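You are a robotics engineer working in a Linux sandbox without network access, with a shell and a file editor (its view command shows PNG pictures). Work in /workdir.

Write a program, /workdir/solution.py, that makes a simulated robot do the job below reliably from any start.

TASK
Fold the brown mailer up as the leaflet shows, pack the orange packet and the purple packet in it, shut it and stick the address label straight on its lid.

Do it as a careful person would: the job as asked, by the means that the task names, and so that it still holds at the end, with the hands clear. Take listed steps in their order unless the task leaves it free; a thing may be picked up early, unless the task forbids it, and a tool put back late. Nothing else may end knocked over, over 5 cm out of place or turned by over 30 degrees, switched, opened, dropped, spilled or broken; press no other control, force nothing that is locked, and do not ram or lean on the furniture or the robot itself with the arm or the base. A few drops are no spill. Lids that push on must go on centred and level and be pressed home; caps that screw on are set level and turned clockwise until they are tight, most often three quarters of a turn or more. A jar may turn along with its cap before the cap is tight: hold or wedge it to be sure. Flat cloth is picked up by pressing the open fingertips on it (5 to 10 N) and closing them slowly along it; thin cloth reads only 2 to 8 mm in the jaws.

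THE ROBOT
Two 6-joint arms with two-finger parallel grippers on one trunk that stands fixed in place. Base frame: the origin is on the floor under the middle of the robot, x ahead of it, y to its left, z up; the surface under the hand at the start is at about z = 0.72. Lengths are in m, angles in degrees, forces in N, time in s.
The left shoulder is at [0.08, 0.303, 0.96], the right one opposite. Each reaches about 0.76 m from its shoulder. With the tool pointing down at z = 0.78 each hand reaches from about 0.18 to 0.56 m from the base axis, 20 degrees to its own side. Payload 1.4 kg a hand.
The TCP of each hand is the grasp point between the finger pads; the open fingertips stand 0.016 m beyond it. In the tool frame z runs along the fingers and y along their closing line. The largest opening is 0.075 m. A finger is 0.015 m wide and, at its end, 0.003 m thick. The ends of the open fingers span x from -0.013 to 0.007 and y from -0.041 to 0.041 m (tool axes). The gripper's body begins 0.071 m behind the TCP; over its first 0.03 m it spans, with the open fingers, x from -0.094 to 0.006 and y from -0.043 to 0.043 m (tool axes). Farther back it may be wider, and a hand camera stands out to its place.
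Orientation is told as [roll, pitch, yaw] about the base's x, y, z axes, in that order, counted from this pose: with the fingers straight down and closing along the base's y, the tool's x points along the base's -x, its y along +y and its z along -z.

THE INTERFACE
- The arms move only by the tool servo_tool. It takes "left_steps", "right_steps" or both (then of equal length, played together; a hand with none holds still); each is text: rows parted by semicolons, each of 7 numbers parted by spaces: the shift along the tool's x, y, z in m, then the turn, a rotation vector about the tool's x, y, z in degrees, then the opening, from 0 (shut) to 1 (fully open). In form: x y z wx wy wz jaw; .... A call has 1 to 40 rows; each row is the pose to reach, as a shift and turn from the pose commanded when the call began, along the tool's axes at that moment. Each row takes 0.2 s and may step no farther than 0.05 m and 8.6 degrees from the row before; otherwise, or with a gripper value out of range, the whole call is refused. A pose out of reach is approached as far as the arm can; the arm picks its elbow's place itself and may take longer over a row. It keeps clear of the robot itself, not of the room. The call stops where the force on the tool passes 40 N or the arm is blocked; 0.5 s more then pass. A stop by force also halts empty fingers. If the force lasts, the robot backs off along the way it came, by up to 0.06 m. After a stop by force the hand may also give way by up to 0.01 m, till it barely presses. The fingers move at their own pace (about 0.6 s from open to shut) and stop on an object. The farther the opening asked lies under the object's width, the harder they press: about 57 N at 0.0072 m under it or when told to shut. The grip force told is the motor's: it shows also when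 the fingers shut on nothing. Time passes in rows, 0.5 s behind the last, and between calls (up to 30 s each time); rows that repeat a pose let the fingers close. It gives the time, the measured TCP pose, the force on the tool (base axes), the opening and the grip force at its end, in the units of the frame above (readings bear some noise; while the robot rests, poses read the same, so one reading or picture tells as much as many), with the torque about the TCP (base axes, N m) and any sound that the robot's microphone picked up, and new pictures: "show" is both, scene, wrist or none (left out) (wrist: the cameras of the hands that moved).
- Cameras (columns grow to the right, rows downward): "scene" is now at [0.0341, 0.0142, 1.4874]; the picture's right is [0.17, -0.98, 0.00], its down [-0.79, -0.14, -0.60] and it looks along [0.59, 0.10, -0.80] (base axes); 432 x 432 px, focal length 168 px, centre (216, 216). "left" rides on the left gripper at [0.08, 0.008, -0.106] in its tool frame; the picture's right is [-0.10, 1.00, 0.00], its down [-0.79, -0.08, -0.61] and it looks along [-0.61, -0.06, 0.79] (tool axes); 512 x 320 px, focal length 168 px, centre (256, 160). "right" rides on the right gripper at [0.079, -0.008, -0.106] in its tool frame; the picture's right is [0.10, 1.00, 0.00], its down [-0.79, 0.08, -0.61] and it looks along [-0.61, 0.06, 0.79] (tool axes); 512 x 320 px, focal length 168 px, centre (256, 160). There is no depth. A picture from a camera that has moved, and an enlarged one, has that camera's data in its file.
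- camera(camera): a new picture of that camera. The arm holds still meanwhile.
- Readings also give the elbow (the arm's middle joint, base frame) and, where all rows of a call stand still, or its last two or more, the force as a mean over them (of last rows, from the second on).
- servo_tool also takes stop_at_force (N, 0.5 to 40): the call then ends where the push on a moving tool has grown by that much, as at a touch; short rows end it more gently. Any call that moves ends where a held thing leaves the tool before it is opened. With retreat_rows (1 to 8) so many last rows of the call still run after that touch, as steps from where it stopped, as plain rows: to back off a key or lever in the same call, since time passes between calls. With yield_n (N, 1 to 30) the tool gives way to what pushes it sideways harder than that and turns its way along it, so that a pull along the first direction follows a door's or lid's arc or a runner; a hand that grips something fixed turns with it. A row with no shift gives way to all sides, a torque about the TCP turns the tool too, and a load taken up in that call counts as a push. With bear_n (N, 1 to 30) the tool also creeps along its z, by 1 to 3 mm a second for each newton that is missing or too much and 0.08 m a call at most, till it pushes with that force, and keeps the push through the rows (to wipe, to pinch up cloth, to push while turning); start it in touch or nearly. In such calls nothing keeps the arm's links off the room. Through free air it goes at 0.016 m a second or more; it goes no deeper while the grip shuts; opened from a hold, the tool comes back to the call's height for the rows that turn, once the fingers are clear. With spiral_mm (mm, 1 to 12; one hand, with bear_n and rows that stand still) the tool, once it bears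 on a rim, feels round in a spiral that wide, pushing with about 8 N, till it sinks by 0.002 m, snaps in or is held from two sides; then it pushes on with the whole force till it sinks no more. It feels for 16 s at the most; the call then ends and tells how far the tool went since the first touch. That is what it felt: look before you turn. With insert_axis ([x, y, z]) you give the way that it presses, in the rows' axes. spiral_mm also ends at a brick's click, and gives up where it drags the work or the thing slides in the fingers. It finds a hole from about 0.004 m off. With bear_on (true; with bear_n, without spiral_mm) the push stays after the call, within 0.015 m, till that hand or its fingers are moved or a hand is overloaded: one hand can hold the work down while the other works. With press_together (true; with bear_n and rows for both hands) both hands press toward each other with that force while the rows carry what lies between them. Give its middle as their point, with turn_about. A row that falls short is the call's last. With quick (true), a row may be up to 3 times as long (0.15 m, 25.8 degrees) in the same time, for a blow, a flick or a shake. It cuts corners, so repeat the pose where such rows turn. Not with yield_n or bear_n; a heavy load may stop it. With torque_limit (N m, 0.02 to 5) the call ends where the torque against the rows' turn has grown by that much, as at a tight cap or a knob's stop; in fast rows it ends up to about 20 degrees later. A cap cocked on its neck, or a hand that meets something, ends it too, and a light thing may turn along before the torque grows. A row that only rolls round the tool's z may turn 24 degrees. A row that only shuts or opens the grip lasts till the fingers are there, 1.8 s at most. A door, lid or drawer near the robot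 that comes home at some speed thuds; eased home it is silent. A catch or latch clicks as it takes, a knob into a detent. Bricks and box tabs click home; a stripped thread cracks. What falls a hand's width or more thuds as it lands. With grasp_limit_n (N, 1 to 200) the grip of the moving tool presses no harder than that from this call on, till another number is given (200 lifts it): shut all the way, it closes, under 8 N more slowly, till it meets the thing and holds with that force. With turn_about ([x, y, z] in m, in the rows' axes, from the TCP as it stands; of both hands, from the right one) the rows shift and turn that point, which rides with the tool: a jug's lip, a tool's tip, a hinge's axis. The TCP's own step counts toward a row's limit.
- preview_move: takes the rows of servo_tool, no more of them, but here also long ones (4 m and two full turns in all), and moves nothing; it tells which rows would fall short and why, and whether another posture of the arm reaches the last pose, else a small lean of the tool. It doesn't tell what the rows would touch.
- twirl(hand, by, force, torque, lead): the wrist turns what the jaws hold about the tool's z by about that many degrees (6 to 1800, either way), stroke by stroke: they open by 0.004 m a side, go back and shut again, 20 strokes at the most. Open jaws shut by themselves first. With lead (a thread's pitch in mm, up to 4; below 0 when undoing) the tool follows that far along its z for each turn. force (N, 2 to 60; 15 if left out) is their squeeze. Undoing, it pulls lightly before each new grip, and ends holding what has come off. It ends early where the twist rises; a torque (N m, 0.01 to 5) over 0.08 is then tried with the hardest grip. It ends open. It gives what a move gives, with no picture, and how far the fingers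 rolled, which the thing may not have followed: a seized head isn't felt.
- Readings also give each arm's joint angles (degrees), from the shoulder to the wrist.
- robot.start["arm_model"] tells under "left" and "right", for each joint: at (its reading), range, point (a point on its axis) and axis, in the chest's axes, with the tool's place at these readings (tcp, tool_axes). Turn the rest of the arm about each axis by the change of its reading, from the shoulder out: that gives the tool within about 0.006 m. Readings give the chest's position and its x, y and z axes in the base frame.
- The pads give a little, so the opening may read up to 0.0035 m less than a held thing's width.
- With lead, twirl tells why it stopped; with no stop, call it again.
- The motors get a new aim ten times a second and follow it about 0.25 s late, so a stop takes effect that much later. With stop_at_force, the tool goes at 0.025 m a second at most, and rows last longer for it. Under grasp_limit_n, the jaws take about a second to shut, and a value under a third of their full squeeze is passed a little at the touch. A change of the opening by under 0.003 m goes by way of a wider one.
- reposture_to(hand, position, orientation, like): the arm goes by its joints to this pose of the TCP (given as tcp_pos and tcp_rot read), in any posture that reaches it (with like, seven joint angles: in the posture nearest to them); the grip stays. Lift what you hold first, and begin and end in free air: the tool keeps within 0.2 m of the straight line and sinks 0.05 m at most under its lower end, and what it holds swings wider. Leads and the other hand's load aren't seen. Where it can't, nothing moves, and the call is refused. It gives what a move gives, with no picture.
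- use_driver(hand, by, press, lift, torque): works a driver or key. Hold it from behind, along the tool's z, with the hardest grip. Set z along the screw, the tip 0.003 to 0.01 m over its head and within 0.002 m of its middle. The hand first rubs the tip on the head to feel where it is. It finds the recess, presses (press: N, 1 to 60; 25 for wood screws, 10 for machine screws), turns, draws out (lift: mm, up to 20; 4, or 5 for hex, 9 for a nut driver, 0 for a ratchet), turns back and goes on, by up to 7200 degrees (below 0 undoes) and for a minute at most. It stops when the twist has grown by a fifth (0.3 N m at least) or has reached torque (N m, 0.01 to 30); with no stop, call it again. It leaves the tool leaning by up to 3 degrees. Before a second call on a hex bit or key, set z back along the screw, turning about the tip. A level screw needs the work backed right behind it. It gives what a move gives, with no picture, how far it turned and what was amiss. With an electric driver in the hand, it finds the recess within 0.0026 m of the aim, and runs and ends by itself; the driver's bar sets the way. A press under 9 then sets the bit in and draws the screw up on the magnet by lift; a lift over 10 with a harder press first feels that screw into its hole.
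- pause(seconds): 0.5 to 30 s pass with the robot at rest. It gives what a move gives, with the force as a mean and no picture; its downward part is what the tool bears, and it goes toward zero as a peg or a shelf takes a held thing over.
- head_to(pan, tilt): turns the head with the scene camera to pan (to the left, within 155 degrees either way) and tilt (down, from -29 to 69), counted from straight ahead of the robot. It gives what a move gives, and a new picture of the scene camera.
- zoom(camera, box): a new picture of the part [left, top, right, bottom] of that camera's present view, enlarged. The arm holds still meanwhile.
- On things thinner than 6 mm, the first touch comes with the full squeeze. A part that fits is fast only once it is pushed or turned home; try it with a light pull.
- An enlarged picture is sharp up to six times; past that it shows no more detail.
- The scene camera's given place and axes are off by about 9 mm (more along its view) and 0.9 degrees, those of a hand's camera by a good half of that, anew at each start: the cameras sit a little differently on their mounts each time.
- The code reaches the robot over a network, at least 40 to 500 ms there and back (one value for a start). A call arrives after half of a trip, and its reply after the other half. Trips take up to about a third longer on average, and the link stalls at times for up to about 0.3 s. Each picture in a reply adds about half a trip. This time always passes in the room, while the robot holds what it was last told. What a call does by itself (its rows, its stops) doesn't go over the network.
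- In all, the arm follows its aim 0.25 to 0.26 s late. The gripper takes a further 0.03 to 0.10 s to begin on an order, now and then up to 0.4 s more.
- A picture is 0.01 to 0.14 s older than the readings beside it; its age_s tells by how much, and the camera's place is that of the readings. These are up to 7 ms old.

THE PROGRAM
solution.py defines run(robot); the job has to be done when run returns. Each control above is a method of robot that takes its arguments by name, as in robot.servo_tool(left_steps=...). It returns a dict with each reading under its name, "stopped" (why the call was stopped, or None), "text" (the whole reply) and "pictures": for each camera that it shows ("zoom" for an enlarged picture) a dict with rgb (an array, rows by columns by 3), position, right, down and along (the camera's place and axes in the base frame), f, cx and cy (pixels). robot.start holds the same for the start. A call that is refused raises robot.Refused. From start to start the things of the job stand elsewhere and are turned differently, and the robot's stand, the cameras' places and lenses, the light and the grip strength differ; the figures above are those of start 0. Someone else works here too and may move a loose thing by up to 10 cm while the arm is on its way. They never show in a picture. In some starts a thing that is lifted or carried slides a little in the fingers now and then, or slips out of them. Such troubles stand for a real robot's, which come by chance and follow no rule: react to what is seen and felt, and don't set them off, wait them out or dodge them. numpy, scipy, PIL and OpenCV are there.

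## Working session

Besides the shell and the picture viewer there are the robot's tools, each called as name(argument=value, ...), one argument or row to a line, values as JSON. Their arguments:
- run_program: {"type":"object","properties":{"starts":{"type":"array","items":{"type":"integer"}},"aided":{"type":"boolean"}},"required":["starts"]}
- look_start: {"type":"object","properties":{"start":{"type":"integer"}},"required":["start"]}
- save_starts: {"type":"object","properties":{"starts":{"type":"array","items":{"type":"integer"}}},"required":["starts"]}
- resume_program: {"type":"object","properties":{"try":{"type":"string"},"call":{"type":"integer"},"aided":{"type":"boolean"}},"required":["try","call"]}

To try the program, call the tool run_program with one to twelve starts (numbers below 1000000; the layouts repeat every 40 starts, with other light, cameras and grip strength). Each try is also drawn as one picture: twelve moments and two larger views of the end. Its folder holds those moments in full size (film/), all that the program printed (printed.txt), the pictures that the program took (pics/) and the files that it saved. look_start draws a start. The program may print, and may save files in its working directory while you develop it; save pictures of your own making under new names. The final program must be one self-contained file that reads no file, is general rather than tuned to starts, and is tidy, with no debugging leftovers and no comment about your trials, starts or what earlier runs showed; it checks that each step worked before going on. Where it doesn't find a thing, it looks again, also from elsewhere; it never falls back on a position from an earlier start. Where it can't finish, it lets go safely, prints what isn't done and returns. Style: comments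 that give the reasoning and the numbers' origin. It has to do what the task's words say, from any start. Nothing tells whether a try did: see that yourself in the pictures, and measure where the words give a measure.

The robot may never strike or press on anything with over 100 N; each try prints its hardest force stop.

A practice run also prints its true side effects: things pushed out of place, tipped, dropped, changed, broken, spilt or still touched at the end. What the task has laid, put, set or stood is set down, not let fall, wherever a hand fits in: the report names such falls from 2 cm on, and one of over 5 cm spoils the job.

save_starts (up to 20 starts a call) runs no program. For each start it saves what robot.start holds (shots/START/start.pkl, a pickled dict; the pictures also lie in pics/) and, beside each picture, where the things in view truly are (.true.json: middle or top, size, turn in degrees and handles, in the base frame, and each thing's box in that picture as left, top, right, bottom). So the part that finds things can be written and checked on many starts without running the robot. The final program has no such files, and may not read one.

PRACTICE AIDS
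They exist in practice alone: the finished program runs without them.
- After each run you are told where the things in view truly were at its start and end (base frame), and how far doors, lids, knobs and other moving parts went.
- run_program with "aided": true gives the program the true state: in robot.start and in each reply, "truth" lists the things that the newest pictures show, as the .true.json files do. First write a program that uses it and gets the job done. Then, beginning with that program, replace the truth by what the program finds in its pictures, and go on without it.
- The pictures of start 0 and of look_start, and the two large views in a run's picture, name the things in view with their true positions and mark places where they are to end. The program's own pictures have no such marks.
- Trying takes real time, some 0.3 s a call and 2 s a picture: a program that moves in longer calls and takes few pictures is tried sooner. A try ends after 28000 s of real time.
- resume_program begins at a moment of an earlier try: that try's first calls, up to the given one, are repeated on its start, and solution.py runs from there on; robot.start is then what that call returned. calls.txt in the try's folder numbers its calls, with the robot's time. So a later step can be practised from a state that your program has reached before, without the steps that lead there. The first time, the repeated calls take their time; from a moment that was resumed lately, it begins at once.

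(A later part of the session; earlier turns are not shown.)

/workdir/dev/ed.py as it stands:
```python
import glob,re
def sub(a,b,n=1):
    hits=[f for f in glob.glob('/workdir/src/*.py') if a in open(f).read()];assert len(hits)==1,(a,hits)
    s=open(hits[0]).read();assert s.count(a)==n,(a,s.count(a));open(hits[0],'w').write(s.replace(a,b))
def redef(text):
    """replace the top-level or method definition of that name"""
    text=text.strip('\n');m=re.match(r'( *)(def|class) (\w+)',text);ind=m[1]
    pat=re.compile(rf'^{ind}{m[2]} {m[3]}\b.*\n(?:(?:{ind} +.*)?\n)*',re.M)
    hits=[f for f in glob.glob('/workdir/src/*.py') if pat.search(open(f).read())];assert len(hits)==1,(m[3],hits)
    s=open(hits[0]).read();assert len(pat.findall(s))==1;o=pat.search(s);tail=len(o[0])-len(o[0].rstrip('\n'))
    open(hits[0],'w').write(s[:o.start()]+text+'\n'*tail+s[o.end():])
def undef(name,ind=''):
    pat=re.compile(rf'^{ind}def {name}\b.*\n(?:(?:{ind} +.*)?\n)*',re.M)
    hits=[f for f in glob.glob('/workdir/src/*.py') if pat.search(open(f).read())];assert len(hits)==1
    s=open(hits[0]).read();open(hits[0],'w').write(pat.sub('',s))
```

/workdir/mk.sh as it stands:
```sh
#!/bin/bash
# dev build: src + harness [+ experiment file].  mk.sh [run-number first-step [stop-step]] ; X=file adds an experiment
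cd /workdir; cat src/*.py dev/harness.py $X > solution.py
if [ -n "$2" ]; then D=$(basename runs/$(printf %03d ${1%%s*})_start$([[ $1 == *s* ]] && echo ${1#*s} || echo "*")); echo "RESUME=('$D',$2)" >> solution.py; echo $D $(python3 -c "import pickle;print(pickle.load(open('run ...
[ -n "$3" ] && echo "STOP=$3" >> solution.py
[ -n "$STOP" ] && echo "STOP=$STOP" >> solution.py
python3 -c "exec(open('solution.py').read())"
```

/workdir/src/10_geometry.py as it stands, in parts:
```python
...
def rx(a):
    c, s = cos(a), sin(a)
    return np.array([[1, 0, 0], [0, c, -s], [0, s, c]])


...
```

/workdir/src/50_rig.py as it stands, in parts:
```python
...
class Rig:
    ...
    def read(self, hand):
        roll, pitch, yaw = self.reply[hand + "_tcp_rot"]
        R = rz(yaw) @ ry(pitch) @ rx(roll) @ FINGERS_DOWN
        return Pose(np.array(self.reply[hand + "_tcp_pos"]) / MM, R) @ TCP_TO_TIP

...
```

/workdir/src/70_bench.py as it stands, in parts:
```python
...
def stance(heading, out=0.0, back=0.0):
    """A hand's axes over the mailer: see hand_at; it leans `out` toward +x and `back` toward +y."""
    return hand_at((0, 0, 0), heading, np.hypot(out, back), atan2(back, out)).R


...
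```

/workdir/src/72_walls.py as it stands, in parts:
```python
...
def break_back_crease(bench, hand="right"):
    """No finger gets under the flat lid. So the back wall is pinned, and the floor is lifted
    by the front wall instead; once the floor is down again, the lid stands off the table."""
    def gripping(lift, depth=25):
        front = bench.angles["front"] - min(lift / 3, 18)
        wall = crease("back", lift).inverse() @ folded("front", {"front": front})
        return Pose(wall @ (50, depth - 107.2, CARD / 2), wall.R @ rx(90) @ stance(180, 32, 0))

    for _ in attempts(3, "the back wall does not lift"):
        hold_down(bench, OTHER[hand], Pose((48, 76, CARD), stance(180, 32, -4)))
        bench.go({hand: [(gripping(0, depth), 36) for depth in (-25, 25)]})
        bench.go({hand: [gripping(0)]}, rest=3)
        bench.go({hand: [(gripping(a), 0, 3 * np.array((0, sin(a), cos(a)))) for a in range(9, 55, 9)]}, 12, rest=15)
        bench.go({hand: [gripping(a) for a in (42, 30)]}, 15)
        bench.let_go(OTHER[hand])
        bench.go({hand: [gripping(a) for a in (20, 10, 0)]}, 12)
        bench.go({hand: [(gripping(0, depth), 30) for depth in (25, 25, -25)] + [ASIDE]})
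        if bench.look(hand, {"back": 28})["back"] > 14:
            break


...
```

```bash
cd /workdir && python3 - <<'E'
exec(open('dev/ed.py').read())
sub("for a in range(9, 55, 9)]}, 12, rest=15)","for a in range(8, 49, 8)]}, 12, rest=22)")
sub("wall.R @ rx(90) @ stance(180, 32, 0))","wall.R @ rx(90) @ stance(180, 29, 0))")
sub("for a in (42, 30)]}, 15)","for a in (38, 28)]}, 15)")
E
./mk.sh; cat src/30_vision.py src/60_calibrate.py
```

```text
# ---------------------------------------------------------------- pictures

# Colours as (log red/green, log green/blue). The light's brightness drops out of these, and its
# cast shifts them all alike, so that the mat can serve as the grey card.
MAT_TINT, CARD_TINT = np.array([(-0.20, 0.12), (0.15, 0.23)])


class Picture:
    """A picture with its pinhole camera; `pose` may be replaced by a calibrated one."""

    def __init__(self, data):
        self.rgb = np.asarray(data["rgb"], np.float32)
        axes = np.column_stack([data["right"], data["down"], data["along"]])
        self.pose = Pose(np.array(data["position"]) / MM, Rotation.from_matrix(axes).as_matrix())
        self.f = data["f"]
        self.centre = np.array([data["cx"], data["cy"]]) - 0.5
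        self.smooth = gaussian_filter(self.rgb, (0.7, 0.7, 0))
        red, green, _ = np.moveaxis(self.smooth, -1, 0)
        # Card is redder and the mat greener than grey, however bright the light is.
        self.redness = (red - green) / (red + green + 10)

    @cached_property
    def tint(self):
        light = np.log(self.smooth + 4)
        tint = light[..., :2] - light[..., 1:]
        # The mat is the greenest thing in view; its tint is the peak near the greenest pixels.
        few = tint[self.smooth[..., 1] > 40][::7]
        greenness = few @ (-1, 0.5)
        mat = np.median(few[greenness > np.percentile(greenness, 88)], 0)
        for _ in range(3):
            mat = np.median(few[np.argsort(np.linalg.norm(few - mat, axis=1))[:len(few) // 8]], 0)
        return (tint - mat + MAT_TINT).astype(np.float32)

    @cached_property
    def card(self):
        """1 where there is card, -1 where there is mat, 0 where something else is in the way."""
        way = CARD_TINT - MAT_TINT
        share = (self.tint - MAT_TINT) @ way / (way @ way)
        off = (self.tint - MAT_TINT) @ unit((-way[1], way[0]))
        # Card in full light runs into the top of the red range and turns yellow.
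        share[(self.smooth[..., 0] > 250) & (off > -0.085)] = 1
        return (np.clip(4 * share - 2, -1, 1) * (off > -0.085) * (off < 0.17) * (share < 1.8)).astype(np.float32)

    @cached_property
    def amid_card(self):
        return (gaussian_filter(self.card, 2) > 0.8).astype(np.float32)

    @cached_property
    def slopes(self):
        return np.stack(np.gradient(np.log(self.smooth[..., 1] + 4))[::-1], -1)

    @cached_property
    def fluting(self):
        """Near 1 on the card's cut edges, whose flutes change in brightness in every direction."""
        dx, dy = np.moveaxis(self.slopes, -1, 0)
        xx, xy, yy = (gaussian_filter(product, 1.5) for product in (dx * dx, dx * dy, dy * dy))
        least = np.maximum((xx + yy) / 2 - np.hypot((xx - yy) / 2, xy), 0)
        return least / (least + 0.05 ** 2) * (gaussian_filter(abs(self.card), 3) > 0.6)

    def project(self, points, pose=None):
        seen = (pose or self.pose).inverse() @ points
        return seen[..., :2] / np.maximum(seen[..., 2:], 1) * self.f + self.centre

    def rays(self, pixels):
        flat = (np.asarray(pixels, float) - self.centre) / self.f
        return np.concatenate([flat, np.ones_like(flat[..., :1])], -1) @ self.pose.R.T

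    def on_level(self, pixels, z):
        rays = self.rays(pixels)
        return self.pose.p + rays * (z - self.pose.p[2]) / rays[..., 2:]

    def holds(self, pixels, margin=3):
        size = np.array(self.rgb.shape[1::-1])
        return ((pixels >= margin) & (pixels < size - 1 - margin)).all(-1)

    def from_above(self, image, frame, xs, ys, z=0):
        """`image` resampled on a grid in a plane of `frame`; rows follow ys, columns xs."""
        gx, gy = np.meshgrid(xs, ys)
        pixels = self.project(frame @ np.stack([gx, gy, np.full(gx.shape, z)], -1))
        return cv2.remap(image, pixels.astype(np.float32), None, cv2.INTER_LINEAR)


def sample(image, pixels):
    if image.ndim == 3:
        return np.stack([sample(image[..., c], pixels) for c in range(image.shape[2])], -1)
    return map_coordinates(image, [pixels[..., 1], pixels[..., 0]], order=1, mode="nearest")


def match_outline(picture, likeness, outline, heights, middle, reach, cell, yaws, plane=on_table(0, 0, 0)):
    """The pose, within `reach` of `middle`, in which `likeness` is most above that around the
    outline, and by how much. A solid thing fills its outline at each of its `heights`."""
    half = int((np.linalg.norm(outline, axis=1).max() + 14) / cell)
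    xs, ys = (at + cell * np.arange(-half - int(by / cell), half + int(by / cell) + 1) for at, by in zip(middle, reach))
    view = np.min([picture.from_above(likeness.astype(np.float32), plane, xs, ys, z) for z in heights], 0)
    band = np.ones((int(12 / cell) | 1,) * 2)
    view = cv2.morphologyEx(view, cv2.MORPH_CLOSE, band)        # wipes out print
    best = (-np.inf,)
    for yaw in yaws:
        shape = np.zeros((2 * half + 1,) * 2, np.float32)
        cv2.fillPoly(shape, [np.rint(16 * (outline @ rz(yaw)[:2, :2].T / cell + half)).astype(np.int32)], 1, shift=4)
        ring = cv2.dilate(shape, band, iterations=2) - shape
        contrast = cv2.matchTemplate(view, shape / shape.sum() - ring / ring.sum(), cv2.TM_CCORR)
        _, score, _, (column, row) = cv2.minMaxLoc(contrast)
        best = max(best, (score, xs[column + half], ys[row + half], yaw))
    score, x, y, yaw = best
    return plane @ Pose((x, y, 0), rz(yaw)), score


def points_along(lines, spacing, inset=0.0):
    """Points on polylines, kept `inset` from each corner, and the lines' directions there."""
    points, directions = [], []
    for line in lines:
        for a, b in zip(np.array(line, float), np.array(line[1:], float)):
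            length = np.linalg.norm(b - a)
            if length > 2 * inset:
                for s in np.linspace(inset, length - inset, max(2, int(length / spacing))):
                    points.append(a + (b - a) * s / length)
                    directions.append((b - a) / length)
    return np.array(points), np.array(directions)


def edge_in_picture(picture, points, directions, pose=None):
    """Pixels of points on edges, and the unit normals of those edges in the picture."""
    pixels = picture.project(points, pose)
    along = unit(picture.project(points + 0.1 * directions, pose) - pixels + 1e-12)
    return pixels, np.stack([-along[..., 1], along[..., 0]], -1)


# Outline of one open finger as its hand's camera sees it, in the fingertips' frame.
FINGER_OUTLINE = np.array([(3.2, 50.2, -33.3), (4.2, 46.1, -25.9), (4.8, 40.9, 1.2), (6, 37.5, -1),
                           (-6, 38.1, 1.5), (-32.5, 39.4, -23)])


def camera_shift_from_fingers(pictures, mount):
    """How far a hand's camera sits from its given mount, by where it sees the open fingers."""
    points, directions = points_along([FINGER_OUTLINE, FINGER_OUTLINE * (1, -1, 1)], 1.0, 0.3)
    _, normals = edge_in_picture(pictures[0], points, directions, mount)
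    best = np.zeros(3)
    for step, count in ((1.5, 12), (0.5, 4), (0.15, 4)):
        ticks = np.arange(-count, count + 1) * step
        shifts = best + np.stack(np.meshgrid(ticks, ticks, ticks[::2]), -1).reshape(-1, 3) @ mount.R.T
        pixels = pictures[0].project(points - shifts[:, None], mount).astype(np.float32)
        across = (normals * max(step, 1)).astype(np.float32)
        score = 0
        for picture in pictures:
            one, other = (cv2.remap(picture.smooth, pixels + s * across, None, cv2.INTER_LINEAR)
                          for s in (1, -1))
            score = score + np.sqrt(np.linalg.norm(one - other, axis=-1)).mean(1)
        best = shifts[score.argmax()]
    return best


# ------------------------------------------------------------- calibration

def calibration_views(hand, blank):
    """Poses over the blank that differ enough in roll and lean to tell the joints' errors apart."""
    toward = blank @ (0, 50, 0) - arm_base(hand)
    ahead = atan2(toward[1], toward[0])
    reach = min(np.hypot(*toward[:2]) - 20, 410)
    spot = arm_base(hand) * (1, 1, 0) + (reach * cos(ahead), reach * sin(ahead), TABLE_Z + 110)
    return [hand_at(spot, ahead + SIDE[hand] * roll, lean, ahead + SIDE[hand] * side)
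            for roll, lean, side in ((50, 0, 0), (0, 25, 180), (-55, 0, 0), (-10, 25, -110), (20, 25, 110))]


def calibrate(rig, blank):
    """Find the joints' and hand cameras' errors, with the flat blank as the target."""
    views, shifts = [], {}
    for hand, arm in rig.arms.items():
        pictures, guess = [], blank
        for pose in calibration_views(hand, blank):
            rig.move(40, rest=1, **{hand: (pose, FULL_OPENING)})
            picture = rig.hand_picture(hand)
            pictures.append(picture)
            seen, fitting = camera_from_edges(picture, guess.inverse() @ picture.pose)
            if fitting > 150:
                guess = picture.pose @ seen.inverse()
                views.append((hand, inverse(hand, rig.read(hand)), seen))
        shifts[hand] = camera_shift_from_fingers(pictures, arm.mount)
        rig.park(hand)

    def unpack(v):
        arms = {hand: (part[:6], Pose(rig.arms[hand].mount.p + part[6:9], turn(part[9:]) @ rig.arms[hand].mount.R))
                for hand, part in zip(HANDS, v[3:].reshape(2, 12))}
        return on_table(*(v[:3] + (*blank.p[:2], blank.yaw))), arms

    def misses(v):
        target, arms = unpack(v)
        out = []
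        for hand, q, seen in views:
            miss = (target @ seen).inverse() @ forward(hand, q + arms[hand][0]) @ arms[hand][1]
            out += [miss.p, turn_vector(miss.R) / 0.25]
        for hand, part in zip(HANDS, v[3:].reshape(2, 12)):
            # The fingers fix where the tips lie in the camera's frame, best across its view.
            tips = arms[hand][1].inverse().p - rig.arms[hand].mount.shifted(shifts[hand]).inverse().p
            out += [part[:6] / 1.5, part[9:] / 0.4, tips / (0.3, 0.3, 1.0)]
        return np.concatenate(out)

    fit = least_squares(misses, np.zeros(27), loss="soft_l1", f_scale=2)
    blank, arms = unpack(fit.x)
    for hand, arm in rig.arms.items():
        arm.offsets, arm.mount = arms[hand]
    return blank


def see_blank(rig):
    """The scene camera's pose in the frame of the flat blank."""
    for attempt in attempts(4, "the flat mailer is not to be seen"):
        rig.aim_head(pan=(0, 0, 20, -20)[attempt])
        blank, _ = search_blank(rig.table_picture())
        picture = rig.close_up(blank @ np.insert(BLANK_SHAPE, 2, 0, 1), 40)
        seen, fitting = camera_from_edges(picture, blank.inverse() @ picture.pose)
        if fitting > 200:
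            return blank, seen


def find_bearings(rig):
    """Bring arms and cameras into one frame; returns the blank's pose in it."""
    rig.park(*HANDS)
    blank, seen = see_blank(rig)
    for _ in attempts(3, "the mailer does not lie still"):
        calibrated, earlier = calibrate(rig, blank), blank
        blank, seen = see_blank(rig)
        if np.linalg.norm(blank.p - earlier.p) < 9 and abs(wrap(blank.yaw - earlier.yaw)) < 5:
            rig.head = calibrated @ seen
            return calibrated
```

run_program(
  starts=[2,4,9,17,19,21],
  aided=true,
)

```text
start 2: the program ran to its end; ended at 1024 s after 474 calls; force stops 0; side effects: none; picture: runs/102_start2/film.png
truly, at the start (base frame, m): brown mailer middle [0.384, -0.038, 0.721], turned 55.0 degrees; orange packet middle [0.4, 0.294, 0.728], turned 25.0 degrees; brown mailer inside top [0.381, -0.035, 0.723], turned 55.0 degrees; purple packet middle [0.611, 0.237, 0.728], turned -175.0 degrees; address label middle [0.361, -0.4, 0.795], turned -65.0 degrees; brown mailer left outer wall middle [0.321, -0.129, 0.721], turned to -0.0 degrees (shut 90.0, open 0.0); brown mailer left wall top middle [0.304, -0.154, 0.721], turned to 0.0 degrees (shut 90.0, open 0.0); brown mailer left back ear middle [0.261, -0.077, 0.721], turned to 0.0 degrees (shut 90.0, open 0.0); brown mailer right back ear middle [0.378, 0.092, 0.721], turned to 0.0 degrees (shut 90.0, open 0.0); brown mailer right lid wing middle [0.306, 0.129, 0.721], turned to 0.0 degrees (shut 90.0, open 0.0); brown mailer left inner wall middle [0.286, -0.179, 0.721], turned to 0.0 degrees (shut 90.0, open 0.0); brown mailer left front ear middle [0.391, -0.167, 0.721], turned to -0.0 degrees (shut 90.0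, open 0.0); brown mailer back wall middle [0.318, 0.008, 0.721], turned to -0.0 degrees (shut 90.0, open 0.0); brown mailer right wall top middle [0.465, 0.079, 0.721], turned to 0.0 degrees (shut 90.0, open 0.0); brown mailer right inner wall middle [0.482, 0.104, 0.721], turned to 0.0 degrees (shut 90.0, open 0.0); brown mailer right outer wall middle [0.448, 0.054, 0.721], turned to -0.0 degrees (shut 90.0, open 0.0)
truly, at the end (base frame, m): brown mailer middle [0.398, -0.034, 0.721], turned -69.0 degrees; purple packet middle [0.4, -0.039, 0.747], turned 112.0 degrees; address label middle [0.402, -0.053, 0.776], turned -68.0 degrees; pin cap middle [0.33, 0.485, 0.738], turned -47.0 degrees; wooden hub middle [0.34, 0.565, 0.746], turned -118.0 degrees; axle cap middle [0.395, 0.484, 0.742], turned 81.0 degrees; label feeder middle [0.405, -0.38, 0.757], turned -65.0 degrees; bobbin cradle middle [0.415, 0.53, 0.73], turned -90.0 degrees; paper bobbin middle [0.47, 0.56, 0.777], turned -118.0 degrees; die spring middle [0.31, -0.734, 0.73], turned -90.0 degrees; side guide middle [0.4, -0.71, 0.728], turned -90.0 degrees; die spring middle [0.31, -0.786, 0.73], turned -90.0 degrees; side guide middle [0.4, -0.76, 0.728], turned -90.0 degrees; brown mailer right wall top middle [0.427, -0.109, 0.776], turned to 92.4 degrees (shut 90.0, open 0.0); feed block middle [0.505, -0.725, 0.738], turned -90.0 degrees; brown mailer right outer wall middle [0.428, -0.112, 0.749], turned to 89.5 degrees (shut 90.0, open 0.0)
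truly, parts that move: brown mailer left outer wall turns from 90 (shut) to 0 (open) degrees: -0 at the start, -0.2 to 90.6 on the way, 89.6 at the end; brown mailer left wall top turns from 90 (shut) to 0 (open) degrees: 0 at the start, -0.8 to 98.9 on the way, 80.6 at the end; brown mailer left back ear turns from 90 (shut) to 0 (open) degrees: 0 at the start, -25.3 to 152.5 on the way, 89.5 at the end; brown mailer right back ear turns from 90 (shut) to 0 (open) degrees: 0 at the start, -25.3 to 154.2 on the way, 89.5 at the end; brown mailer right lid wing turns from 90 (shut) to 0 (open) degrees: 0 at the start, 0 to 163.8 on the way, 95.1 at the end; brown mailer left inner wall turns from 90 (shut) to 0 (open) degrees: 0 at the start, -3 to 112 on the way, 98.6 at the end; brown mailer left front ear turns from 90 (shut) to 0 (open) degrees: -0 at the start, -49.3 to 154.6 on the way, 89.5 at the end; brown mailer back wall turns from 90 (shut) to 0 (open) degrees: -0 at the start, -0.1 to 147.1 on the way, 90.6 at the end

start 4: the program ran to its end; ended at 361 s after 181 calls; force stops 0; side effects: none; picture: runs/102_start4/film.png
truly, at the start (base frame, m): brown mailer middle [0.482, 0.138, 0.721], turned 153.0 degrees; orange packet middle [0.371, 0.377, 0.728], turned -80.0 degrees; brown mailer inside top [0.48, 0.135, 0.723], turned 153.0 degrees; purple packet middle [0.54, 0.371, 0.728], turned 140.0 degrees; address label middle [0.551, -0.284, 0.795], turned -58.0 degrees; brown mailer right lid wing middle [0.328, 0.039, 0.721], turned to 0.0 degrees (shut 90.0, open 0.0); pin cap middle [0.38, 0.635, 0.738], turned -47.0 degrees; brown mailer tuck flap middle [0.375, -0.069, 0.721], turned to -0.0 degrees (shut 90.0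, open 0.0); brown mailer lid middle [0.41, -0.003, 0.721], turned to -0.0 degrees (shut 90.0, open 0.0); wooden hub middle [0.39, 0.715, 0.746], turned -118.0 degrees; axle cap middle [0.445, 0.634, 0.742], turned 81.0 degrees; brown mailer right back ear middle [0.355, 0.115, 0.721], turned to 0.0 degrees (shut 90.0, open 0.0); brown mailer back wall middle [0.445, 0.067, 0.721], turned to -0.0 degrees (shut 90.0, open 0.0); brown mailer left lid wing middle [0.491, -0.045, 0.721], turned to 0.0 degrees (shut 90.0, open 0.0); bobbin cradle middle [0.465, 0.68, 0.73], turned -90.0 degrees; brown mailer right outer wall middle [0.384, 0.189, 0.721], turned to -0.0 degrees (shut 90.0, open 0.0)
truly, at the end (base frame, m): brown mailer middle [0.374, 0.053, 0.748], turned -89.0 degrees; orange packet middle [0.371, 0.377, 0.728], turned -80.0 degrees; brown mailer inside top [0.378, 0.053, 0.747], turned -89.0 degrees; purple packet middle [0.54, 0.371, 0.728], turned 140.0 degrees; address label middle [0.551, -0.284, 0.795], turned -58.0 degrees; brown mailer right front ear middle [0.33, -0.048, 0.801], turned to -27.0 degrees (shut 90.0, open 0.0); brown mailer left front ear middle [0.325, 0.151, 0.802], turned to -34.4 degrees (shut 90.0, open 0.0); brown mailer left inner wall middle [0.372, 0.225, 0.749], turned to 0.1 degrees (shut 90.0, open 0.0); brown mailer right inner wall middle [0.376, -0.119, 0.749], turned to -0.0 degrees (shut 90.0, open 0.0); brown mailer right wall top middle [0.376, -0.089, 0.748], turned to 0.3 degrees (shut 90.0, open 0.0); brown mailer left wall top middle [0.372, 0.195, 0.748], turned to 0.5 degrees (shut 90.0, open 0.0); brown mailer right outer wall middle [0.375, -0.058, 0.748], turned to 0.8 degrees (shut 90.0, open 0.0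); brown mailer left outer wall middle [0.373, 0.164, 0.748], turned to 0.8 degrees (shut 90.0, open 0.0); brown mailer front wall middle [0.339, 0.053, 0.798], turned to 84.7 degrees (shut 90.0, open 0.0); brown mailer right back ear middle [0.447, -0.049, 0.722], turned to 0.3 degrees (shut 90.0, open 0.0); brown mailer left back ear middle [0.444, 0.157, 0.722], turned to 0.4 degrees (shut 90.0, open 0.0)
truly, parts that move: brown mailer right lid wing turns from 90 (shut) to 0 (open) degrees: 0 at the start, 0 to 0.1 on the way, 0.1 at the end; brown mailer tuck flap turns from 90 (shut) to 0 (open) degrees: -0 at the start, -0 to 0.1 on the way, 0.1 at the end; brown mailer lid turns from 90 (shut) to 0 (open) degrees: -0 at the start, -0.1 to 0.5 on the way, 0.5 at the end; brown mailer right back ear turns from 90 (shut) to 0 (open) degrees: 0 at the start, -0.1 to 0.3 on the way, 0.3 at the end; brown mailer back wall turns from 90 (shut) to 0 (open) degrees: -0 at the start, -0.1 to 62.6 on the way, 29.4 at the end; brown mailer left lid wing turns from 90 (shut) to 0 (open) degrees: 0 at the start, 0 to 0.7 on the way, 0.7 at the end; brown mailer right outer wall turns from 90 (shut) to 0 (open) degrees: -0 at the start, -0.1 to 1.9 on the way, 0.8 at the end; brown mailer right inner wall turns from 90 (shut) to 0 (open) degrees: 0 at the start, 0 to 0 on the way, -0 at the end

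start 9: the program ran to its end; ended at 1331 s after 553 calls; force stops 0; side effects: ord label is still touched; picture: runs/102_start9/film.png
truly, at the start (base frame, m): brown mailer middle [0.529, 0.116, 0.721], turned 66.0 degrees; orange packet middle [0.358, 0.354, 0.728], turned 150.0 degrees; brown mailer inside top [0.525, 0.118, 0.723], turned 66.0 degrees; purple packet middle [0.515, 0.419, 0.728], turned 177.0 degrees; address label middle [0.429, -0.28, 0.795], turned -101.0 degrees; brown mailer left lid wing middle [0.346, 0.096, 0.721], turned to 0.0 degrees (shut 90.0, open 0.0); brown mailer tuck flap middle [0.315, 0.209, 0.721], turned to -0.0 degrees (shut 90.0, open 0.0); brown mailer left back ear middle [0.416, 0.053, 0.721], turned to 0.0 degrees (shut 90.0, open 0.0); brown mailer left inner wall middle [0.46, -0.042, 0.721], turned to 0.0 degrees (shut 90.0, open 0.0); brown mailer lid middle [0.384, 0.18, 0.721], turned to -0.0 degrees (shut 90.0, open 0.0); brown mailer right lid wing middle [0.42, 0.264, 0.721], turned to 0.0 degrees (shut 90.0, open 0.0); brown mailer left wall top middle [0.472, -0.014, 0.721], turned to 0.0 degrees (shut 90.0, open 0.0); brown mailer left outer wall middle [0.485, 0.014, 0.721], turned to -0.0 degrees (shut 90.0, open 0.0); brown mailer back wall middle [0.456, 0.148, 0.721], turned to -0.0 degrees (shut 90.0, open 0.0); brown mailer right back ear middle [0.498, 0.242, 0.721], turned to 0.0 degrees (shut 90.0, open 0.0); brown mailer left front ear middle [0.56, -0.009, 0.721], turned to -0.0 degrees (shut 90.0, open 0.0)
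truly, at the end (base frame, m): brown mailer inside top [0.273, -0.487, 0.891], turned -20.0 degrees; purple packet middle [0.256, -0.453, 0.887], turned 163.0 degrees; address label middle [0.266, -0.451, 0.946], turned -20.0 degrees; brown mailer lid middle [0.254, -0.455, 0.928], turned to 90.6 degrees (shut 90.0, open 0.0); brown mailer tuck flap middle [0.232, -0.507, 0.931], turned to 89.0 degrees (shut 90.0, open 0.0); brown mailer right wall top middle [0.312, -0.477, 0.978], turned to 92.3 degrees (shut 90.0, open 0.0); brown mailer front wall middle [0.231, -0.511, 0.93], turned to 90.1 degrees (shut 90.0, open 0.0); brown mailer right inner wall middle [0.319, -0.493, 0.957], turned to 87.0 degrees (shut 90.0, open 0.0); brown mailer right outer wall middle [0.324, -0.495, 0.961], turned to 89.5 degrees (shut 90.0, open 0.0); brown mailer back wall middle [0.292, -0.435, 0.89], turned to 90.3 degrees (shut 90.0, open 0.0); brown mailer left wall top middle [0.193, -0.433, 0.88], turned to 91.4 degrees (shut 90.0, open 0.0); brown mailer left inner wall middle [0.205, -0.452, 0.864], turned to 87.9 degrees (shut 90.0, open 0.0); brown mailer left outer wall middle [0.199, -0.45, 0.859], turned to 89.5 degrees (shut 90.0, open 0.0); side guide middle [0.4, -0.56, 0.728], turned -90.0 degrees; pin cap middle [0.33, 0.635, 0.738], turned -47.0 degrees; die spring middle [0.31, -0.636, 0.73], turned -90.0 degrees
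truly, parts that move: brown mailer left lid wing turns from 90 (shut) to 0 (open) degrees: 0 at the start, 0 to 165.5 on the way, 90.2 at the end; brown mailer tuck flap turns from 90 (shut) to 0 (open) degrees: -0 at the start, -1.4 to 122.3 on the way, 89 at the end; brown mailer left back ear turns from 90 (shut) to 0 (open) degrees: 0 at the start, -22.1 to 150.1 on the way, 90 at the end; brown mailer left inner wall turns from 90 (shut) to 0 (open) degrees: 0 at the start, -6.1 to 112.2 on the way, 87.9 at the end; brown mailer lid turns from 90 (shut) to 0 (open) degrees: -0 at the start, -4.2 to 92.3 on the way, 90.6 at the end; brown mailer right lid wing turns from 90 (shut) to 0 (open) degrees: 0 at the start, 0 to 161.9 on the way, 91.5 at the end; brown mailer left wall top turns from 90 (shut) to 0 (open) degrees: 0 at the start, -0.8 to 98.1 on the way, 91.4 at the end; brown mailer left outer wall turns from 90 (shut) to 0 (open) degrees: -0 at the start, -1.2 to 90.7 on the way, 89.5 at the end

start 17: the program ran to its end; ended at 298 s after 170 calls; force stops 0; side effects: ord mailer is still touched; picture: runs/102_start17/film.png
truly, at the start (base frame, m): brown mailer middle [0.335, -0.021, 0.721], turned -108.0 degrees; orange packet middle [0.264, 0.206, 0.728], turned 83.0 degrees; brown mailer inside top [0.338, -0.022, 0.723], turned -108.0 degrees; purple packet middle [0.361, 0.287, 0.728], turned -130.0 degrees; address label middle [0.292, -0.333, 0.795], turned -57.0 degrees; brown mailer left inner wall middle [0.387, 0.143, 0.721], turned to 0.0 degrees (shut 90.0, open 0.0); brown mailer left wall top middle [0.378, 0.114, 0.721], turned to 0.0 degrees (shut 90.0, open 0.0); brown mailer left front ear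 middle [0.291, 0.101, 0.721], turned to -0.0 degrees (shut 90.0, open 0.0); brown mailer left outer wall middle [0.368, 0.085, 0.721], turned to -0.0 degrees (shut 90.0, open 0.0); brown mailer left back ear middle [0.441, 0.053, 0.721], turned to 0.0 degrees (shut 90.0, open 0.0); brown mailer right front ear middle [0.229, -0.095, 0.721], turned to -0.0 degrees (shut 90.0, open 0.0); brown mailer right outer wall middle [0.301, -0.127, 0.721], turned to -0.0 degrees (shut 90.0, open 0.0); brown mailer right wall top middle [0.291, -0.156, 0.721], turned to 0.0 degrees (shut 90.0, open 0.0); brown mailer front wall middle [0.259, 0.003, 0.721], turned to 0.0 degrees (shut 90.0, open 0.0); brown mailer right inner wall middle [0.282, -0.185, 0.721], turned to 0.0 degrees (shut 90.0, open 0.0); brown mailer right back ear middle [0.378, -0.143, 0.721], turned to 0.0 degrees (shut 90.0, open 0.0)
truly, at the end (base frame, m): brown mailer middle [0.315, 0.057, 0.721], turned -94.0 degrees; orange packet middle [0.298, 0.355, 0.728], turned 96.0 degrees; brown mailer inside top [0.319, 0.057, 0.723], turned -94.0 degrees; purple packet middle [0.373, 0.345, 0.728], turned -125.0 degrees; address label middle [0.292, -0.333, 0.795], turned -57.0 degrees; brown mailer left back ear middle [0.4, 0.155, 0.722], turned to 0.2 degrees (shut 90.0, open 0.0); brown mailer left outer wall middle [0.322, 0.168, 0.722], turned to 0.2 degrees (shut 90.0, open 0.0); brown mailer back wall middle [0.395, 0.052, 0.721], turned to 0.0 degrees (shut 90.0, open 0.0); brown mailer left wall top middle [0.324, 0.199, 0.722], turned to -0.2 degrees (shut 90.0, open 0.0); brown mailer left inner wall middle [0.326, 0.229, 0.722], turned to 0.1 degrees (shut 90.0, open 0.0); brown mailer left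 front ear middle [0.244, 0.165, 0.729], turned to 0.0 degrees (shut 90.0, open 0.0); brown mailer front wall middle [0.237, 0.062, 0.729], turned to 16.0 degrees (shut 90.0, open 0.0); brown mailer left lid wing middle [0.48, 0.138, 0.722], turned to 0.1 degrees (shut 90.0, open 0.0); brown mailer right inner wall middle [0.304, -0.115, 0.722], turned to -0.0 degrees (shut 90.0, open 0.0); brown mailer lid middle [0.473, 0.047, 0.722], turned to -0.0 degrees (shut 90.0, open 0.0); brown mailer right wall top middle [0.306, -0.084, 0.722], turned to -0.0 degrees (shut 90.0, open 0.0)
truly, parts that move: brown mailer left inner wall turns from 90 (shut) to 0 (open) degrees: 0 at the start, 0 to 0.2 on the way, 0.1 at the end; brown mailer left wall top turns from 90 (shut) to 0 (open) degrees: 0 at the start, -0.2 to 0 on the way, -0.2 at the end; brown mailer left front ear turns from 90 (shut) to 0 (open) degrees: -0 at the start, -0 to -0 on the way, 0 at the end; brown mailer left outer wall turns from 90 (shut) to 0 (open) degrees: -0 at the start, -0 to 0.5 on the way, 0.2 at the end; brown mailer left back ear turns from 90 (shut) to 0 (open) degrees: 0 at the start, 0 to 0.2 on the way, 0.2 at the end; brown mailer right front ear turns from 90 (shut) to 0 (open) degrees: -0 at the start, -0 to 0.3 on the way, 0.3 at the end; brown mailer right outer wall turns from 90 (shut) to 0 (open) degrees: -0 at the start, -0 to 1 on the way, 0.4 at the end; brown mailer right wall top turns from 90 (shut) to 0 (open) degrees: 0 at the start, 0 to 0 on the way, -0 at the end

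start 19: the program ran to its end; ended at 483 s after 213 calls; force stops 2, the hardest at 48 N; side effects: none; picture: runs/102_start19/film.png
truly, at the start (base frame, m): brown mailer middle [0.528, 0.09, 0.721], turned 123.0 degrees; orange packet middle [0.692, 0.199, 0.728], turned 155.0 degrees; brown mailer inside top [0.525, 0.087, 0.723], turned 123.0 degrees; purple packet middle [0.624, 0.329, 0.728], turned 163.0 degrees; address label middle [0.464, -0.233, 0.795], turned -91.0 degrees; brown mailer tuck flap middle [0.333, -0.038, 0.721], turned to -0.0 degrees (shut 90.0, open 0.0); brown mailer lid middle [0.395, 0.003, 0.721], turned to -0.0 degrees (shut 90.0, open 0.0); brown mailer left lid wing middle [0.445, -0.074, 0.721], turned to 0.0 degrees (shut 90.0, open 0.0); brown mailer right lid wing middle [0.344, 0.08, 0.721], turned to 0.0 degrees (shut 90.0, open 0.0); brown mailer back wall middle [0.461, 0.046, 0.721], turned to -0.0 degrees (shut 90.0, open 0.0); brown mailer left back ear middle [0.518, -0.039, 0.721], turned to 0.0 degrees (shut 90.0, open 0.0); label feeder middle [0.512, -0.234, 0.757], turned -91.0 degrees; brown mailer right back ear middle [0.406, 0.133, 0.721], turned to 0.0 degrees (shut 90.0, open 0.0); brown mailer right inner wall middle [0.434, 0.234, 0.721], turned to 0.0 degrees (shut 90.0, open 0.0); brown mailer right wall top middle [0.451, 0.208, 0.721], turned to 0.0 degrees (shut 90.0, open 0.0); brown mailer right outer wall middle [0.467, 0.183, 0.721], turned to -0.0 degrees (shut 90.0, open 0.0)
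truly, at the end (base frame, m): brown mailer middle [0.408, 0.11, 0.741], turned -90.0 degrees; orange packet middle [0.714, 0.237, 0.728], turned 156.0 degrees; brown mailer inside top [0.412, 0.11, 0.741], turned -90.0 degrees; purple packet middle [0.624, 0.329, 0.728], turned 163.0 degrees; address label middle [0.464, -0.233, 0.795], turned -91.0 degrees; brown mailer right front ear middle [0.356, 0.011, 0.788], turned to -30.1 degrees (shut 90.0, open 0.0); brown mailer left front ear middle [0.354, 0.208, 0.789], turned to -39.0 degrees (shut 90.0, open 0.0); brown mailer left inner wall middle [0.409, 0.282, 0.742], turned to 0.1 degrees (shut 90.0, open 0.0); brown mailer right inner wall middle [0.407, -0.062, 0.741], turned to -0.0 degrees (shut 90.0, open 0.0); brown mailer right wall top middle [0.407, -0.032, 0.741], turned to 0.3 degrees (shut 90.0, open 0.0); brown mailer left wall top middle [0.409, 0.252, 0.741], turned to 0.5 degrees (shut 90.0, open 0.0); brown mailer right outer wall middle [0.407, -0.001, 0.741], turned to 0.1 degrees (shut 90.0, open 0.0); brown mailer left outer wall middle [0.409, 0.221, 0.741], turned to 0.8 degrees (shut 90.0, open 0.0); brown mailer right back ear middle [0.482, 0.007, 0.722], turned to 0.3 degrees (shut 90.0, open 0.0); brown mailer left back ear middle [0.483, 0.212, 0.722], turned to 1.4 degrees (shut 90.0, open 0.0); brown mailer front wall middle [0.368, 0.11, 0.785], turned to 88.0 degrees (shut 90.0, open 0.0)
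truly, parts that move: brown mailer tuck flap turns from 90 (shut) to 0 (open) degrees: -0 at the start, -0 to 0.5 on the way, 0.5 at the end; brown mailer lid turns from 90 (shut) to 0 (open) degrees: -0 at the start, -0.1 to 1 on the way, 1 at the end; brown mailer left lid wing turns from 90 (shut) to 0 (open) degrees: 0 at the start, 0 to 2.7 on the way, 2.7 at the end; brown mailer right lid wing turns from 90 (shut) to 0 (open) degrees: 0 at the start, 0 to 0.2 on the way, 0.2 at the end; brown mailer back wall turns from 90 (shut) to 0 (open) degrees: -0 at the start, -0.1 to 47.6 on the way, 21.8 at the end; brown mailer left back ear turns from 90 (shut) to 0 (open) degrees: 0 at the start, 0 to 3 on the way, 1.4 at the end; brown mailer right back ear turns from 90 (shut) to 0 (open) degrees: 0 at the start, -0.1 to 0.3 on the way, 0.3 at the end; brown mailer right inner wall turns from 90 (shut) to 0 (open) degrees: 0 at the start, 0 to 0 on the way, -0 at the end

start 21: the program ran to its end; ended at 288 s after 127 calls; force stops 0; side effects: ord mailer left inner is still touched; picture: runs/102_start21/film.png
truly, at the start (base frame, m): brown mailer middle [0.485, 0.009, 0.721], turned -85.0 degrees; orange packet middle [0.417, 0.356, 0.728], turned 116.0 degrees; brown mailer inside top [0.489, 0.01, 0.723], turned -85.0 degrees; purple packet middle [0.666, 0.241, 0.728], turned -150.0 degrees; address label middle [0.463, -0.273, 0.795], turned -94.0 degrees; brown mailer left front ear middle [0.398, 0.104, 0.721], turned to -0.0 degrees (shut 90.0, open 0.0); brown mailer left inner wall middle [0.47, 0.181, 0.721], turned to 0.0 degrees (shut 90.0, open 0.0); brown mailer left wall top middle [0.472, 0.151, 0.721],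 turned to 0.0 degrees (shut 90.0, open 0.0); brown mailer left outer wall middle [0.475, 0.12, 0.721], turned to -0.0 degrees (shut 90.0, open 0.0); brown mailer front wall middle [0.406, 0.002, 0.721], turned to 0.0 degrees (shut 90.0, open 0.0); brown mailer right front ear middle [0.417, -0.1, 0.721], turned to -0.0 degrees (shut 90.0, open 0.0); brown mailer left back ear middle [0.554, 0.119, 0.721], turned to 0.0 degrees (shut 90.0, open 0.0); brown mailer right outer wall middle [0.496, -0.101, 0.721], turned to -0.0 degrees (shut 90.0, open 0.0); brown mailer right wall top middle [0.499, -0.132, 0.721], turned to 0.0 degrees (shut 90.0, open 0.0); brown mailer back wall middle [0.565, 0.017, 0.721], turned to -0.0 degrees (shut 90.0, open 0.0); brown mailer right inner wall middle [0.501, -0.162, 0.721], turned to 0.0 degrees (shut 90.0, open 0.0)
truly, at the end (base frame, m): brown mailer middle [0.395, 0.057, 0.722], turned -87.0 degrees; orange packet middle [0.417, 0.356, 0.728], turned 116.0 degrees; brown mailer inside top [0.399, 0.057, 0.723], turned -87.0 degrees; purple packet middle [0.666, 0.241, 0.728], turned -150.0 degrees; address label middle [0.463, -0.273, 0.795], turned -94.0 degrees; brown mailer left inner wall middle [0.387, 0.229, 0.721], turned to 0.9 degrees (shut 90.0, open 0.0); brown mailer left wall top middle [0.388, 0.199, 0.721], turned to -0.8 degrees (shut 90.0, open 0.0); brown mailer left outer wall middle [0.389, 0.168, 0.721], turned to -0.0 degrees (shut 90.0, open 0.0); brown mailer left front ear middle [0.332, 0.157, 0.747], turned to -7.8 degrees (shut 90.0, open 0.0); brown mailer left back ear middle [0.466, 0.163, 0.731], turned to 0.5 degrees (shut 90.0, open 0.0); brown mailer right lid wing middle [0.55, -0.028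, 0.761], turned to 0.0 degrees (shut 90.0, open 0.0); brown mailer right back ear middle [0.476, -0.042, 0.731], turned to 0.1 degrees (shut 90.0, open 0.0); brown mailer left lid wing middle [0.542, 0.156, 0.761], turned to 0.4 degrees (shut 90.0, open 0.0); brown mailer front wall middle [0.34, 0.055, 0.749], turned to 85.2 degrees (shut 90.0, open 0.0); brown mailer right inner wall middle [0.402, -0.115, 0.723], turned to -0.0 degrees (shut 90.0, open 0.0); brown mailer back wall middle [0.473, 0.061, 0.732], turned to 21.7 degrees (shut 90.0, open 0.0)
truly, parts that move: brown mailer left front ear turns from 90 (shut) to 0 (open) degrees: -0 at the start, -20.6 to -0 on the way, -7.8 at the end; brown mailer left inner wall turns from 90 (shut) to 0 (open) degrees: 0 at the start, 0 to 0.9 on the way, 0.9 at the end; brown mailer left wall top turns from 90 (shut) to 0 (open) degrees: 0 at the start, -0.8 to 0 on the way, -0.8 at the end; brown mailer left outer wall turns from 90 (shut) to 0 (open) degrees: -0 at the start, -0 to 4.4 on the way, -0 at the end; brown mailer front wall turns from 90 (shut) to 0 (open) degrees: 0 at the start, 0 to 143.7 on the way, 85.2 at the end; brown mailer right front ear turns from 90 (shut) to 0 (open) degrees: -0 at the start, -20.6 to 0.1 on the way, -7.8 at the end; brown mailer left back ear turns from 90 (shut) to 0 (open) degrees: 0 at the start, -0.1 to 0.6 on the way, 0.5 at the end; brown mailer right outer wall turns from 90 (shut) to 0 (open) degrees: -0 at the start, -0 to 0.9 on the way, 0.7 at the end
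```

```bash
cd /workdir; for s in 4 17 19 21; do echo "#### $s"; sed 's/  */ /g; s/\[ /[/g' runs/102_start$s/log.txt | cut -c1-200; done
```

```text
#### 4
== 0 find the things call 0 t0 
#31 find orange packet [376 373] 100 c0.77 n2 d[5 4 0]
#33 find purple packet [545 365] 140 c0.97 n2 d[-7 1 0]
== 1 lay the mailer ready call 34 t42 box [486 135] 152
#43 lay_ready:17 mv[3 1 0] d[1 1 0]
#53 lay_ready:17 d[1 0 1]
#64 lay_ready:17 d[1 0 0] MIS=0.011
#75 lay_ready:17 d[1 0 1]
#86 lay_ready:17 d[1 0 0]
== 2 raise the front wall call 88 t138 box [382 64] -93
#95 raise_front_wall:6 mv[-0 3 1] d[0 0 1] F=11/9
#102 raise_front_wall:6 mv[-0 5 1] d[0 1 0] F=20.
#104 has_moved:4 d[0 1 0]
#107 hold_down:15 d[0 1 0]
#116 raise_front_wall:11 mv[5 9 7] d[1 0 0] F=81.
#128 raise_front_wall:11 d[1 -1 0] F=93. Lfe=-35. Rfe=-35.
== 3 lift the back wall call 129 t233 box [399 58] -85
#131 has_moved:4 d[1 0 0]
#134 hold_down:15 d[1 0 0]
 ! limit 137 break_back_crease:12 right 23 of 33
#144 break_back_crease:17 mv[-1 10 -0] d[1 14 0] tilt17 MIS=0.021 F=108/88 B=-25 Lid=31 Tk=-7 Lfe=-31/-34
#153 square_up:14 mv[1 -5 3] d[1 0 0] F=88. B=18 Lid=-2 Tk=-2 Lfe=-35.
#155 has_moved:4 d[1 0 0] B=18.
#158 hold_down:15 mv[1 16 0] d[2 13 0] tilt16 MIS=0.017 F=107/88 B=-22/16 Lid=25/0 Lfe=-26
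 ! limit 161 break_back_crease:12 right 26 of 33
 ! limit 162 break_back_crease:13 right 2 of 3
#166 break_back_crease:17 mv[-3 -6 -1] d[0 10 1] tilt13 MIS=0.011 F=97/82 Lfe=-31/-34
#168 has_moved:4 d[1 10 1] tilt13 MIS=0.011
#171 hold_down:15 d[2 10 1] tilt13 MIS=0.012 B=-17/13 Lid=19/0
 ! limit 174 break_back_crease:12 right 23 of 34
#181 break_back_crease:17 mv[6 19 1] d[-1 27 0] tilt29 MIS=0.053 F=122/85 B=-45 Lid=58 Tk=-16 Lfe=-25/-34 Rfe=-22/-27
EXC Failed('the back wall does not lift') ['break_back_crease:for _ in attempts(3, "the back wall does', 'attempts:raise Failed(complaint)']
#### 17
== 0 find the things call 0 t0 
#31 find orange packet [257 213] 85 c0.92 n2 d[6 7 2]
#33 find purple packet [351 297] 52 c0.97 n2 d[-2 -14 2]
== 1 lay the mailer ready call 34 t42 box [336 -10] -106
#44 find purple packet [351 333] 56 c0.97 n2 d[1 2 -0]
#54 find purple packet [351 349] 58 c0.97 n2 d[1 2 1]
#63 find orange packet [270 268] 92 c0.89 n2 d[-1 -1 -0]
#75 find orange packet [285 361] 99 c0.91 n2 d[-3 -1 1]
#77 find purple packet [361 355] 58 c0.96 n2 d[1 2 1]
#86 lay_ready:17 mv[1 -3 -0]
#97 lay_ready:17 mv[-3 -0 -1] d[1 0 0]
== 2 raise the front wall call 99 t144 box [306 71] -93
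 ! 101 pinch_up:9 right hand out of reach: row 4 (row 4: the arm would meet the robot's body; short by 0.006 m and 1.0 degrees)
 ! 105 pinch_up:13 right hand out of reach: row 2 (row 2: the arm would meet the robot's body; short by 0.003 m and 0.0 degrees)
#107 raise_front_wall:6 d[0 0 -1] F=7.
#115 raise_front_wall:6 mv[-1 4 1] d[0 1 0]
#122 raise_front_wall:6 mv[1 3 1] d[0 1 0] F=15.
#124 has_moved:4 d[0 1 0]
#127 hold_down:15 d[0 1 0]
 ! 128 push_front_wall:9 right hand out of reach: row 1 (row 1: the arm would meet the robot's body; short by 0.02 m and 6.0 degrees)
 ! 129 push_front_wall:11 right hand out of reach: row 6 (row 6: the arm would meet the robot's body; short by 0.007 m and 2.0 degrees)
#137 raise_front_wall:11 d[0 1 0]
#148 raise_front_wall:11 d[1 1 0]
#159 raise_front_wall:11 d[1 1 0]
#170 raise_front_wall:11 d[0 1 0]
EXC Failed('the front wall does not stay up') ['raise_front_wall:for attempt in attempts(4, "the front wa', 'attempts:raise Failed(complaint)']
#### 19
== 0 find the things call 0 t0 
#31 find orange packet [683 193] 153 c0.95 n2 d[6 10 -2]
#33 find purple packet [616 323] 162 c0.96 n2 d[6 8 -1]
== 1 lay the mailer ready call 34 t49 box [520 86] 123
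#42 find orange packet [705 231] 156 c0.95 n2 d[1 1 0]
#53 lay_ready:17 mv[0 2 -2] d[1 0 0] MIS=0.012
#64 lay_ready:17 d[0 -1 0] MIS=0.012
#75 lay_ready:17 mv[2 -3 1] d[-1 0 0] MIS=0.015
#86 lay_ready:17 d[-1 0 0] MIS=0.013
#97 lay_ready:17 d[-1 0 0] MIS=0.013
== 2 raise the front wall call 99 t186 box [399 108] -92
#106 raise_front_wall:6 mv[-0 4 1] d[-1 0 0] MIS=0.014 F=12.
 ! limit 110 pinch_up:11 right 1 of 5
 ! 110 pinch_up:11 stopped in row 5 (right hand): the force on the tool passed its limit at 43 N 
 ! limit 111 pinch_up:11 right 1 of 2
 ! 111 pinch_up:11 stopped in row 2 (right hand): the force on the tool passed its limit at 48 N 
#116 raise_front_wall:6 mv[-6 8 0] MIS=0.015 F=20.
#118 has_moved:4 d[-1 0 0] MIS=0.013
#121 hold_down:15 MIS=0.014
#130 raise_front_wall:11 mv[5 10 7] d[-1 0 -1] MIS=0.015 F=81.
#142 raise_front_wall:11 MIS=0.015 F=94. Lfe=-40. Rfe=-40.
== 3 lift the back wall call 143 t304 box [422 109] -84
#152 square_up:14 mv[1 14 4] MIS=0.016
#162 square_up:14 mv[1 7 2] MIS=0.015
#164 has_moved:4 MIS=0.012
#167 hold_down:15 MIS=0.009
 ! limit 170 break_back_crease:12 right 23 of 34
#177 break_back_crease:17 mv[-6 9 0] d[-3 12 0] tilt15 MIS=0.033 F=108/90 B=-21 Lid=26 Tk=-4 Lfe=-33/-39
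#181 has_moved:4 d[-3 12 -1] tilt15 MIS=0.025 B=-21/15
#186 hold_down:15 d[-1 12 0] tilt15 MIS=0.028
 ! limit 189 break_back_crease:12 right 29 of 34
 ! limit 190 break_back_crease:13 right 4 of 4
#196 break_back_crease:17 mv[-1 -5 0] d[-2 9 0] tilt12 MIS=0.024 F=97/84 B=-16 Lid=19
#200 has_moved:4 d[-2 9 0] tilt12 MIS=0.020
#203 hold_down:15 d[-1 9 0] tilt12 MIS=0.020
 ! limit 206 break_back_crease:12 right 25 of 33
 ! limit 207 break_back_crease:13 right 1 of 4
#213 break_back_crease:17 mv[1 12 -0] d[-4 19 0] tilt21 MIS=0.046 F=114/88 B=-31 Lid=37 Rfe=-28.
EXC Failed('the back wall does not lift') ['break_back_crease:for _ in attempts(3, "the back wall does', 'attempts:raise Failed(complaint)']
#### 21
== 0 find the things call 0 t0 
#31 find orange packet [425 352] 116 c0.93 n2 d[-7 -6 -0]
#33 find purple packet [672 237] 29 c0.97 n2 d[-3 6 -1]
== 1 lay the mailer ready call 34 t42 box [492 7] -85
#43 lay_ready:17 mv[4 -2 1]
#54 lay_ready:17 d[0 -1 0]
== 2 raise the front wall call 56 t78 box [386 59] -92
#63 raise_front_wall:6 mv[-0 4 1] F=15.
#70 raise_front_wall:6 mv[-1 7 1] F=22.
#72 has_moved:4
#75 hold_down:15 d[-1 0 0]
#84 raise_front_wall:11 mv[4 3 3] d[0 -1 0] F=85. Lfe=-8. Rfe=-9.
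== 3 lift the back wall call 85 t144 box [400 56] -88
#87 has_moved:4 d[0 -1 0]
#90 hold_down:15
#98 break_back_crease:17 d[1 -1 0] B=35 Lid=-15
== 4 raise the back wall call 98 t175 box [400 55] -88
#100 has_moved:4 d[1 -1 0]
#103 hold_down:15 d[1 -1 0]
#109 raise_back_wall:9 d[1 -1 -1]
#115 raise_back_wall:9 d[0 0 -1]
#121 raise_back_wall:9 d[0 0 -1] B=35/22
#127 raise_back_wall:9 d[0 -1 -1]
EXC Failed('the back wall does not swing up') ['raise_back_wall:for _ in attempts(4, "the back wall does', 'attempts:raise Failed(complaint)']
```

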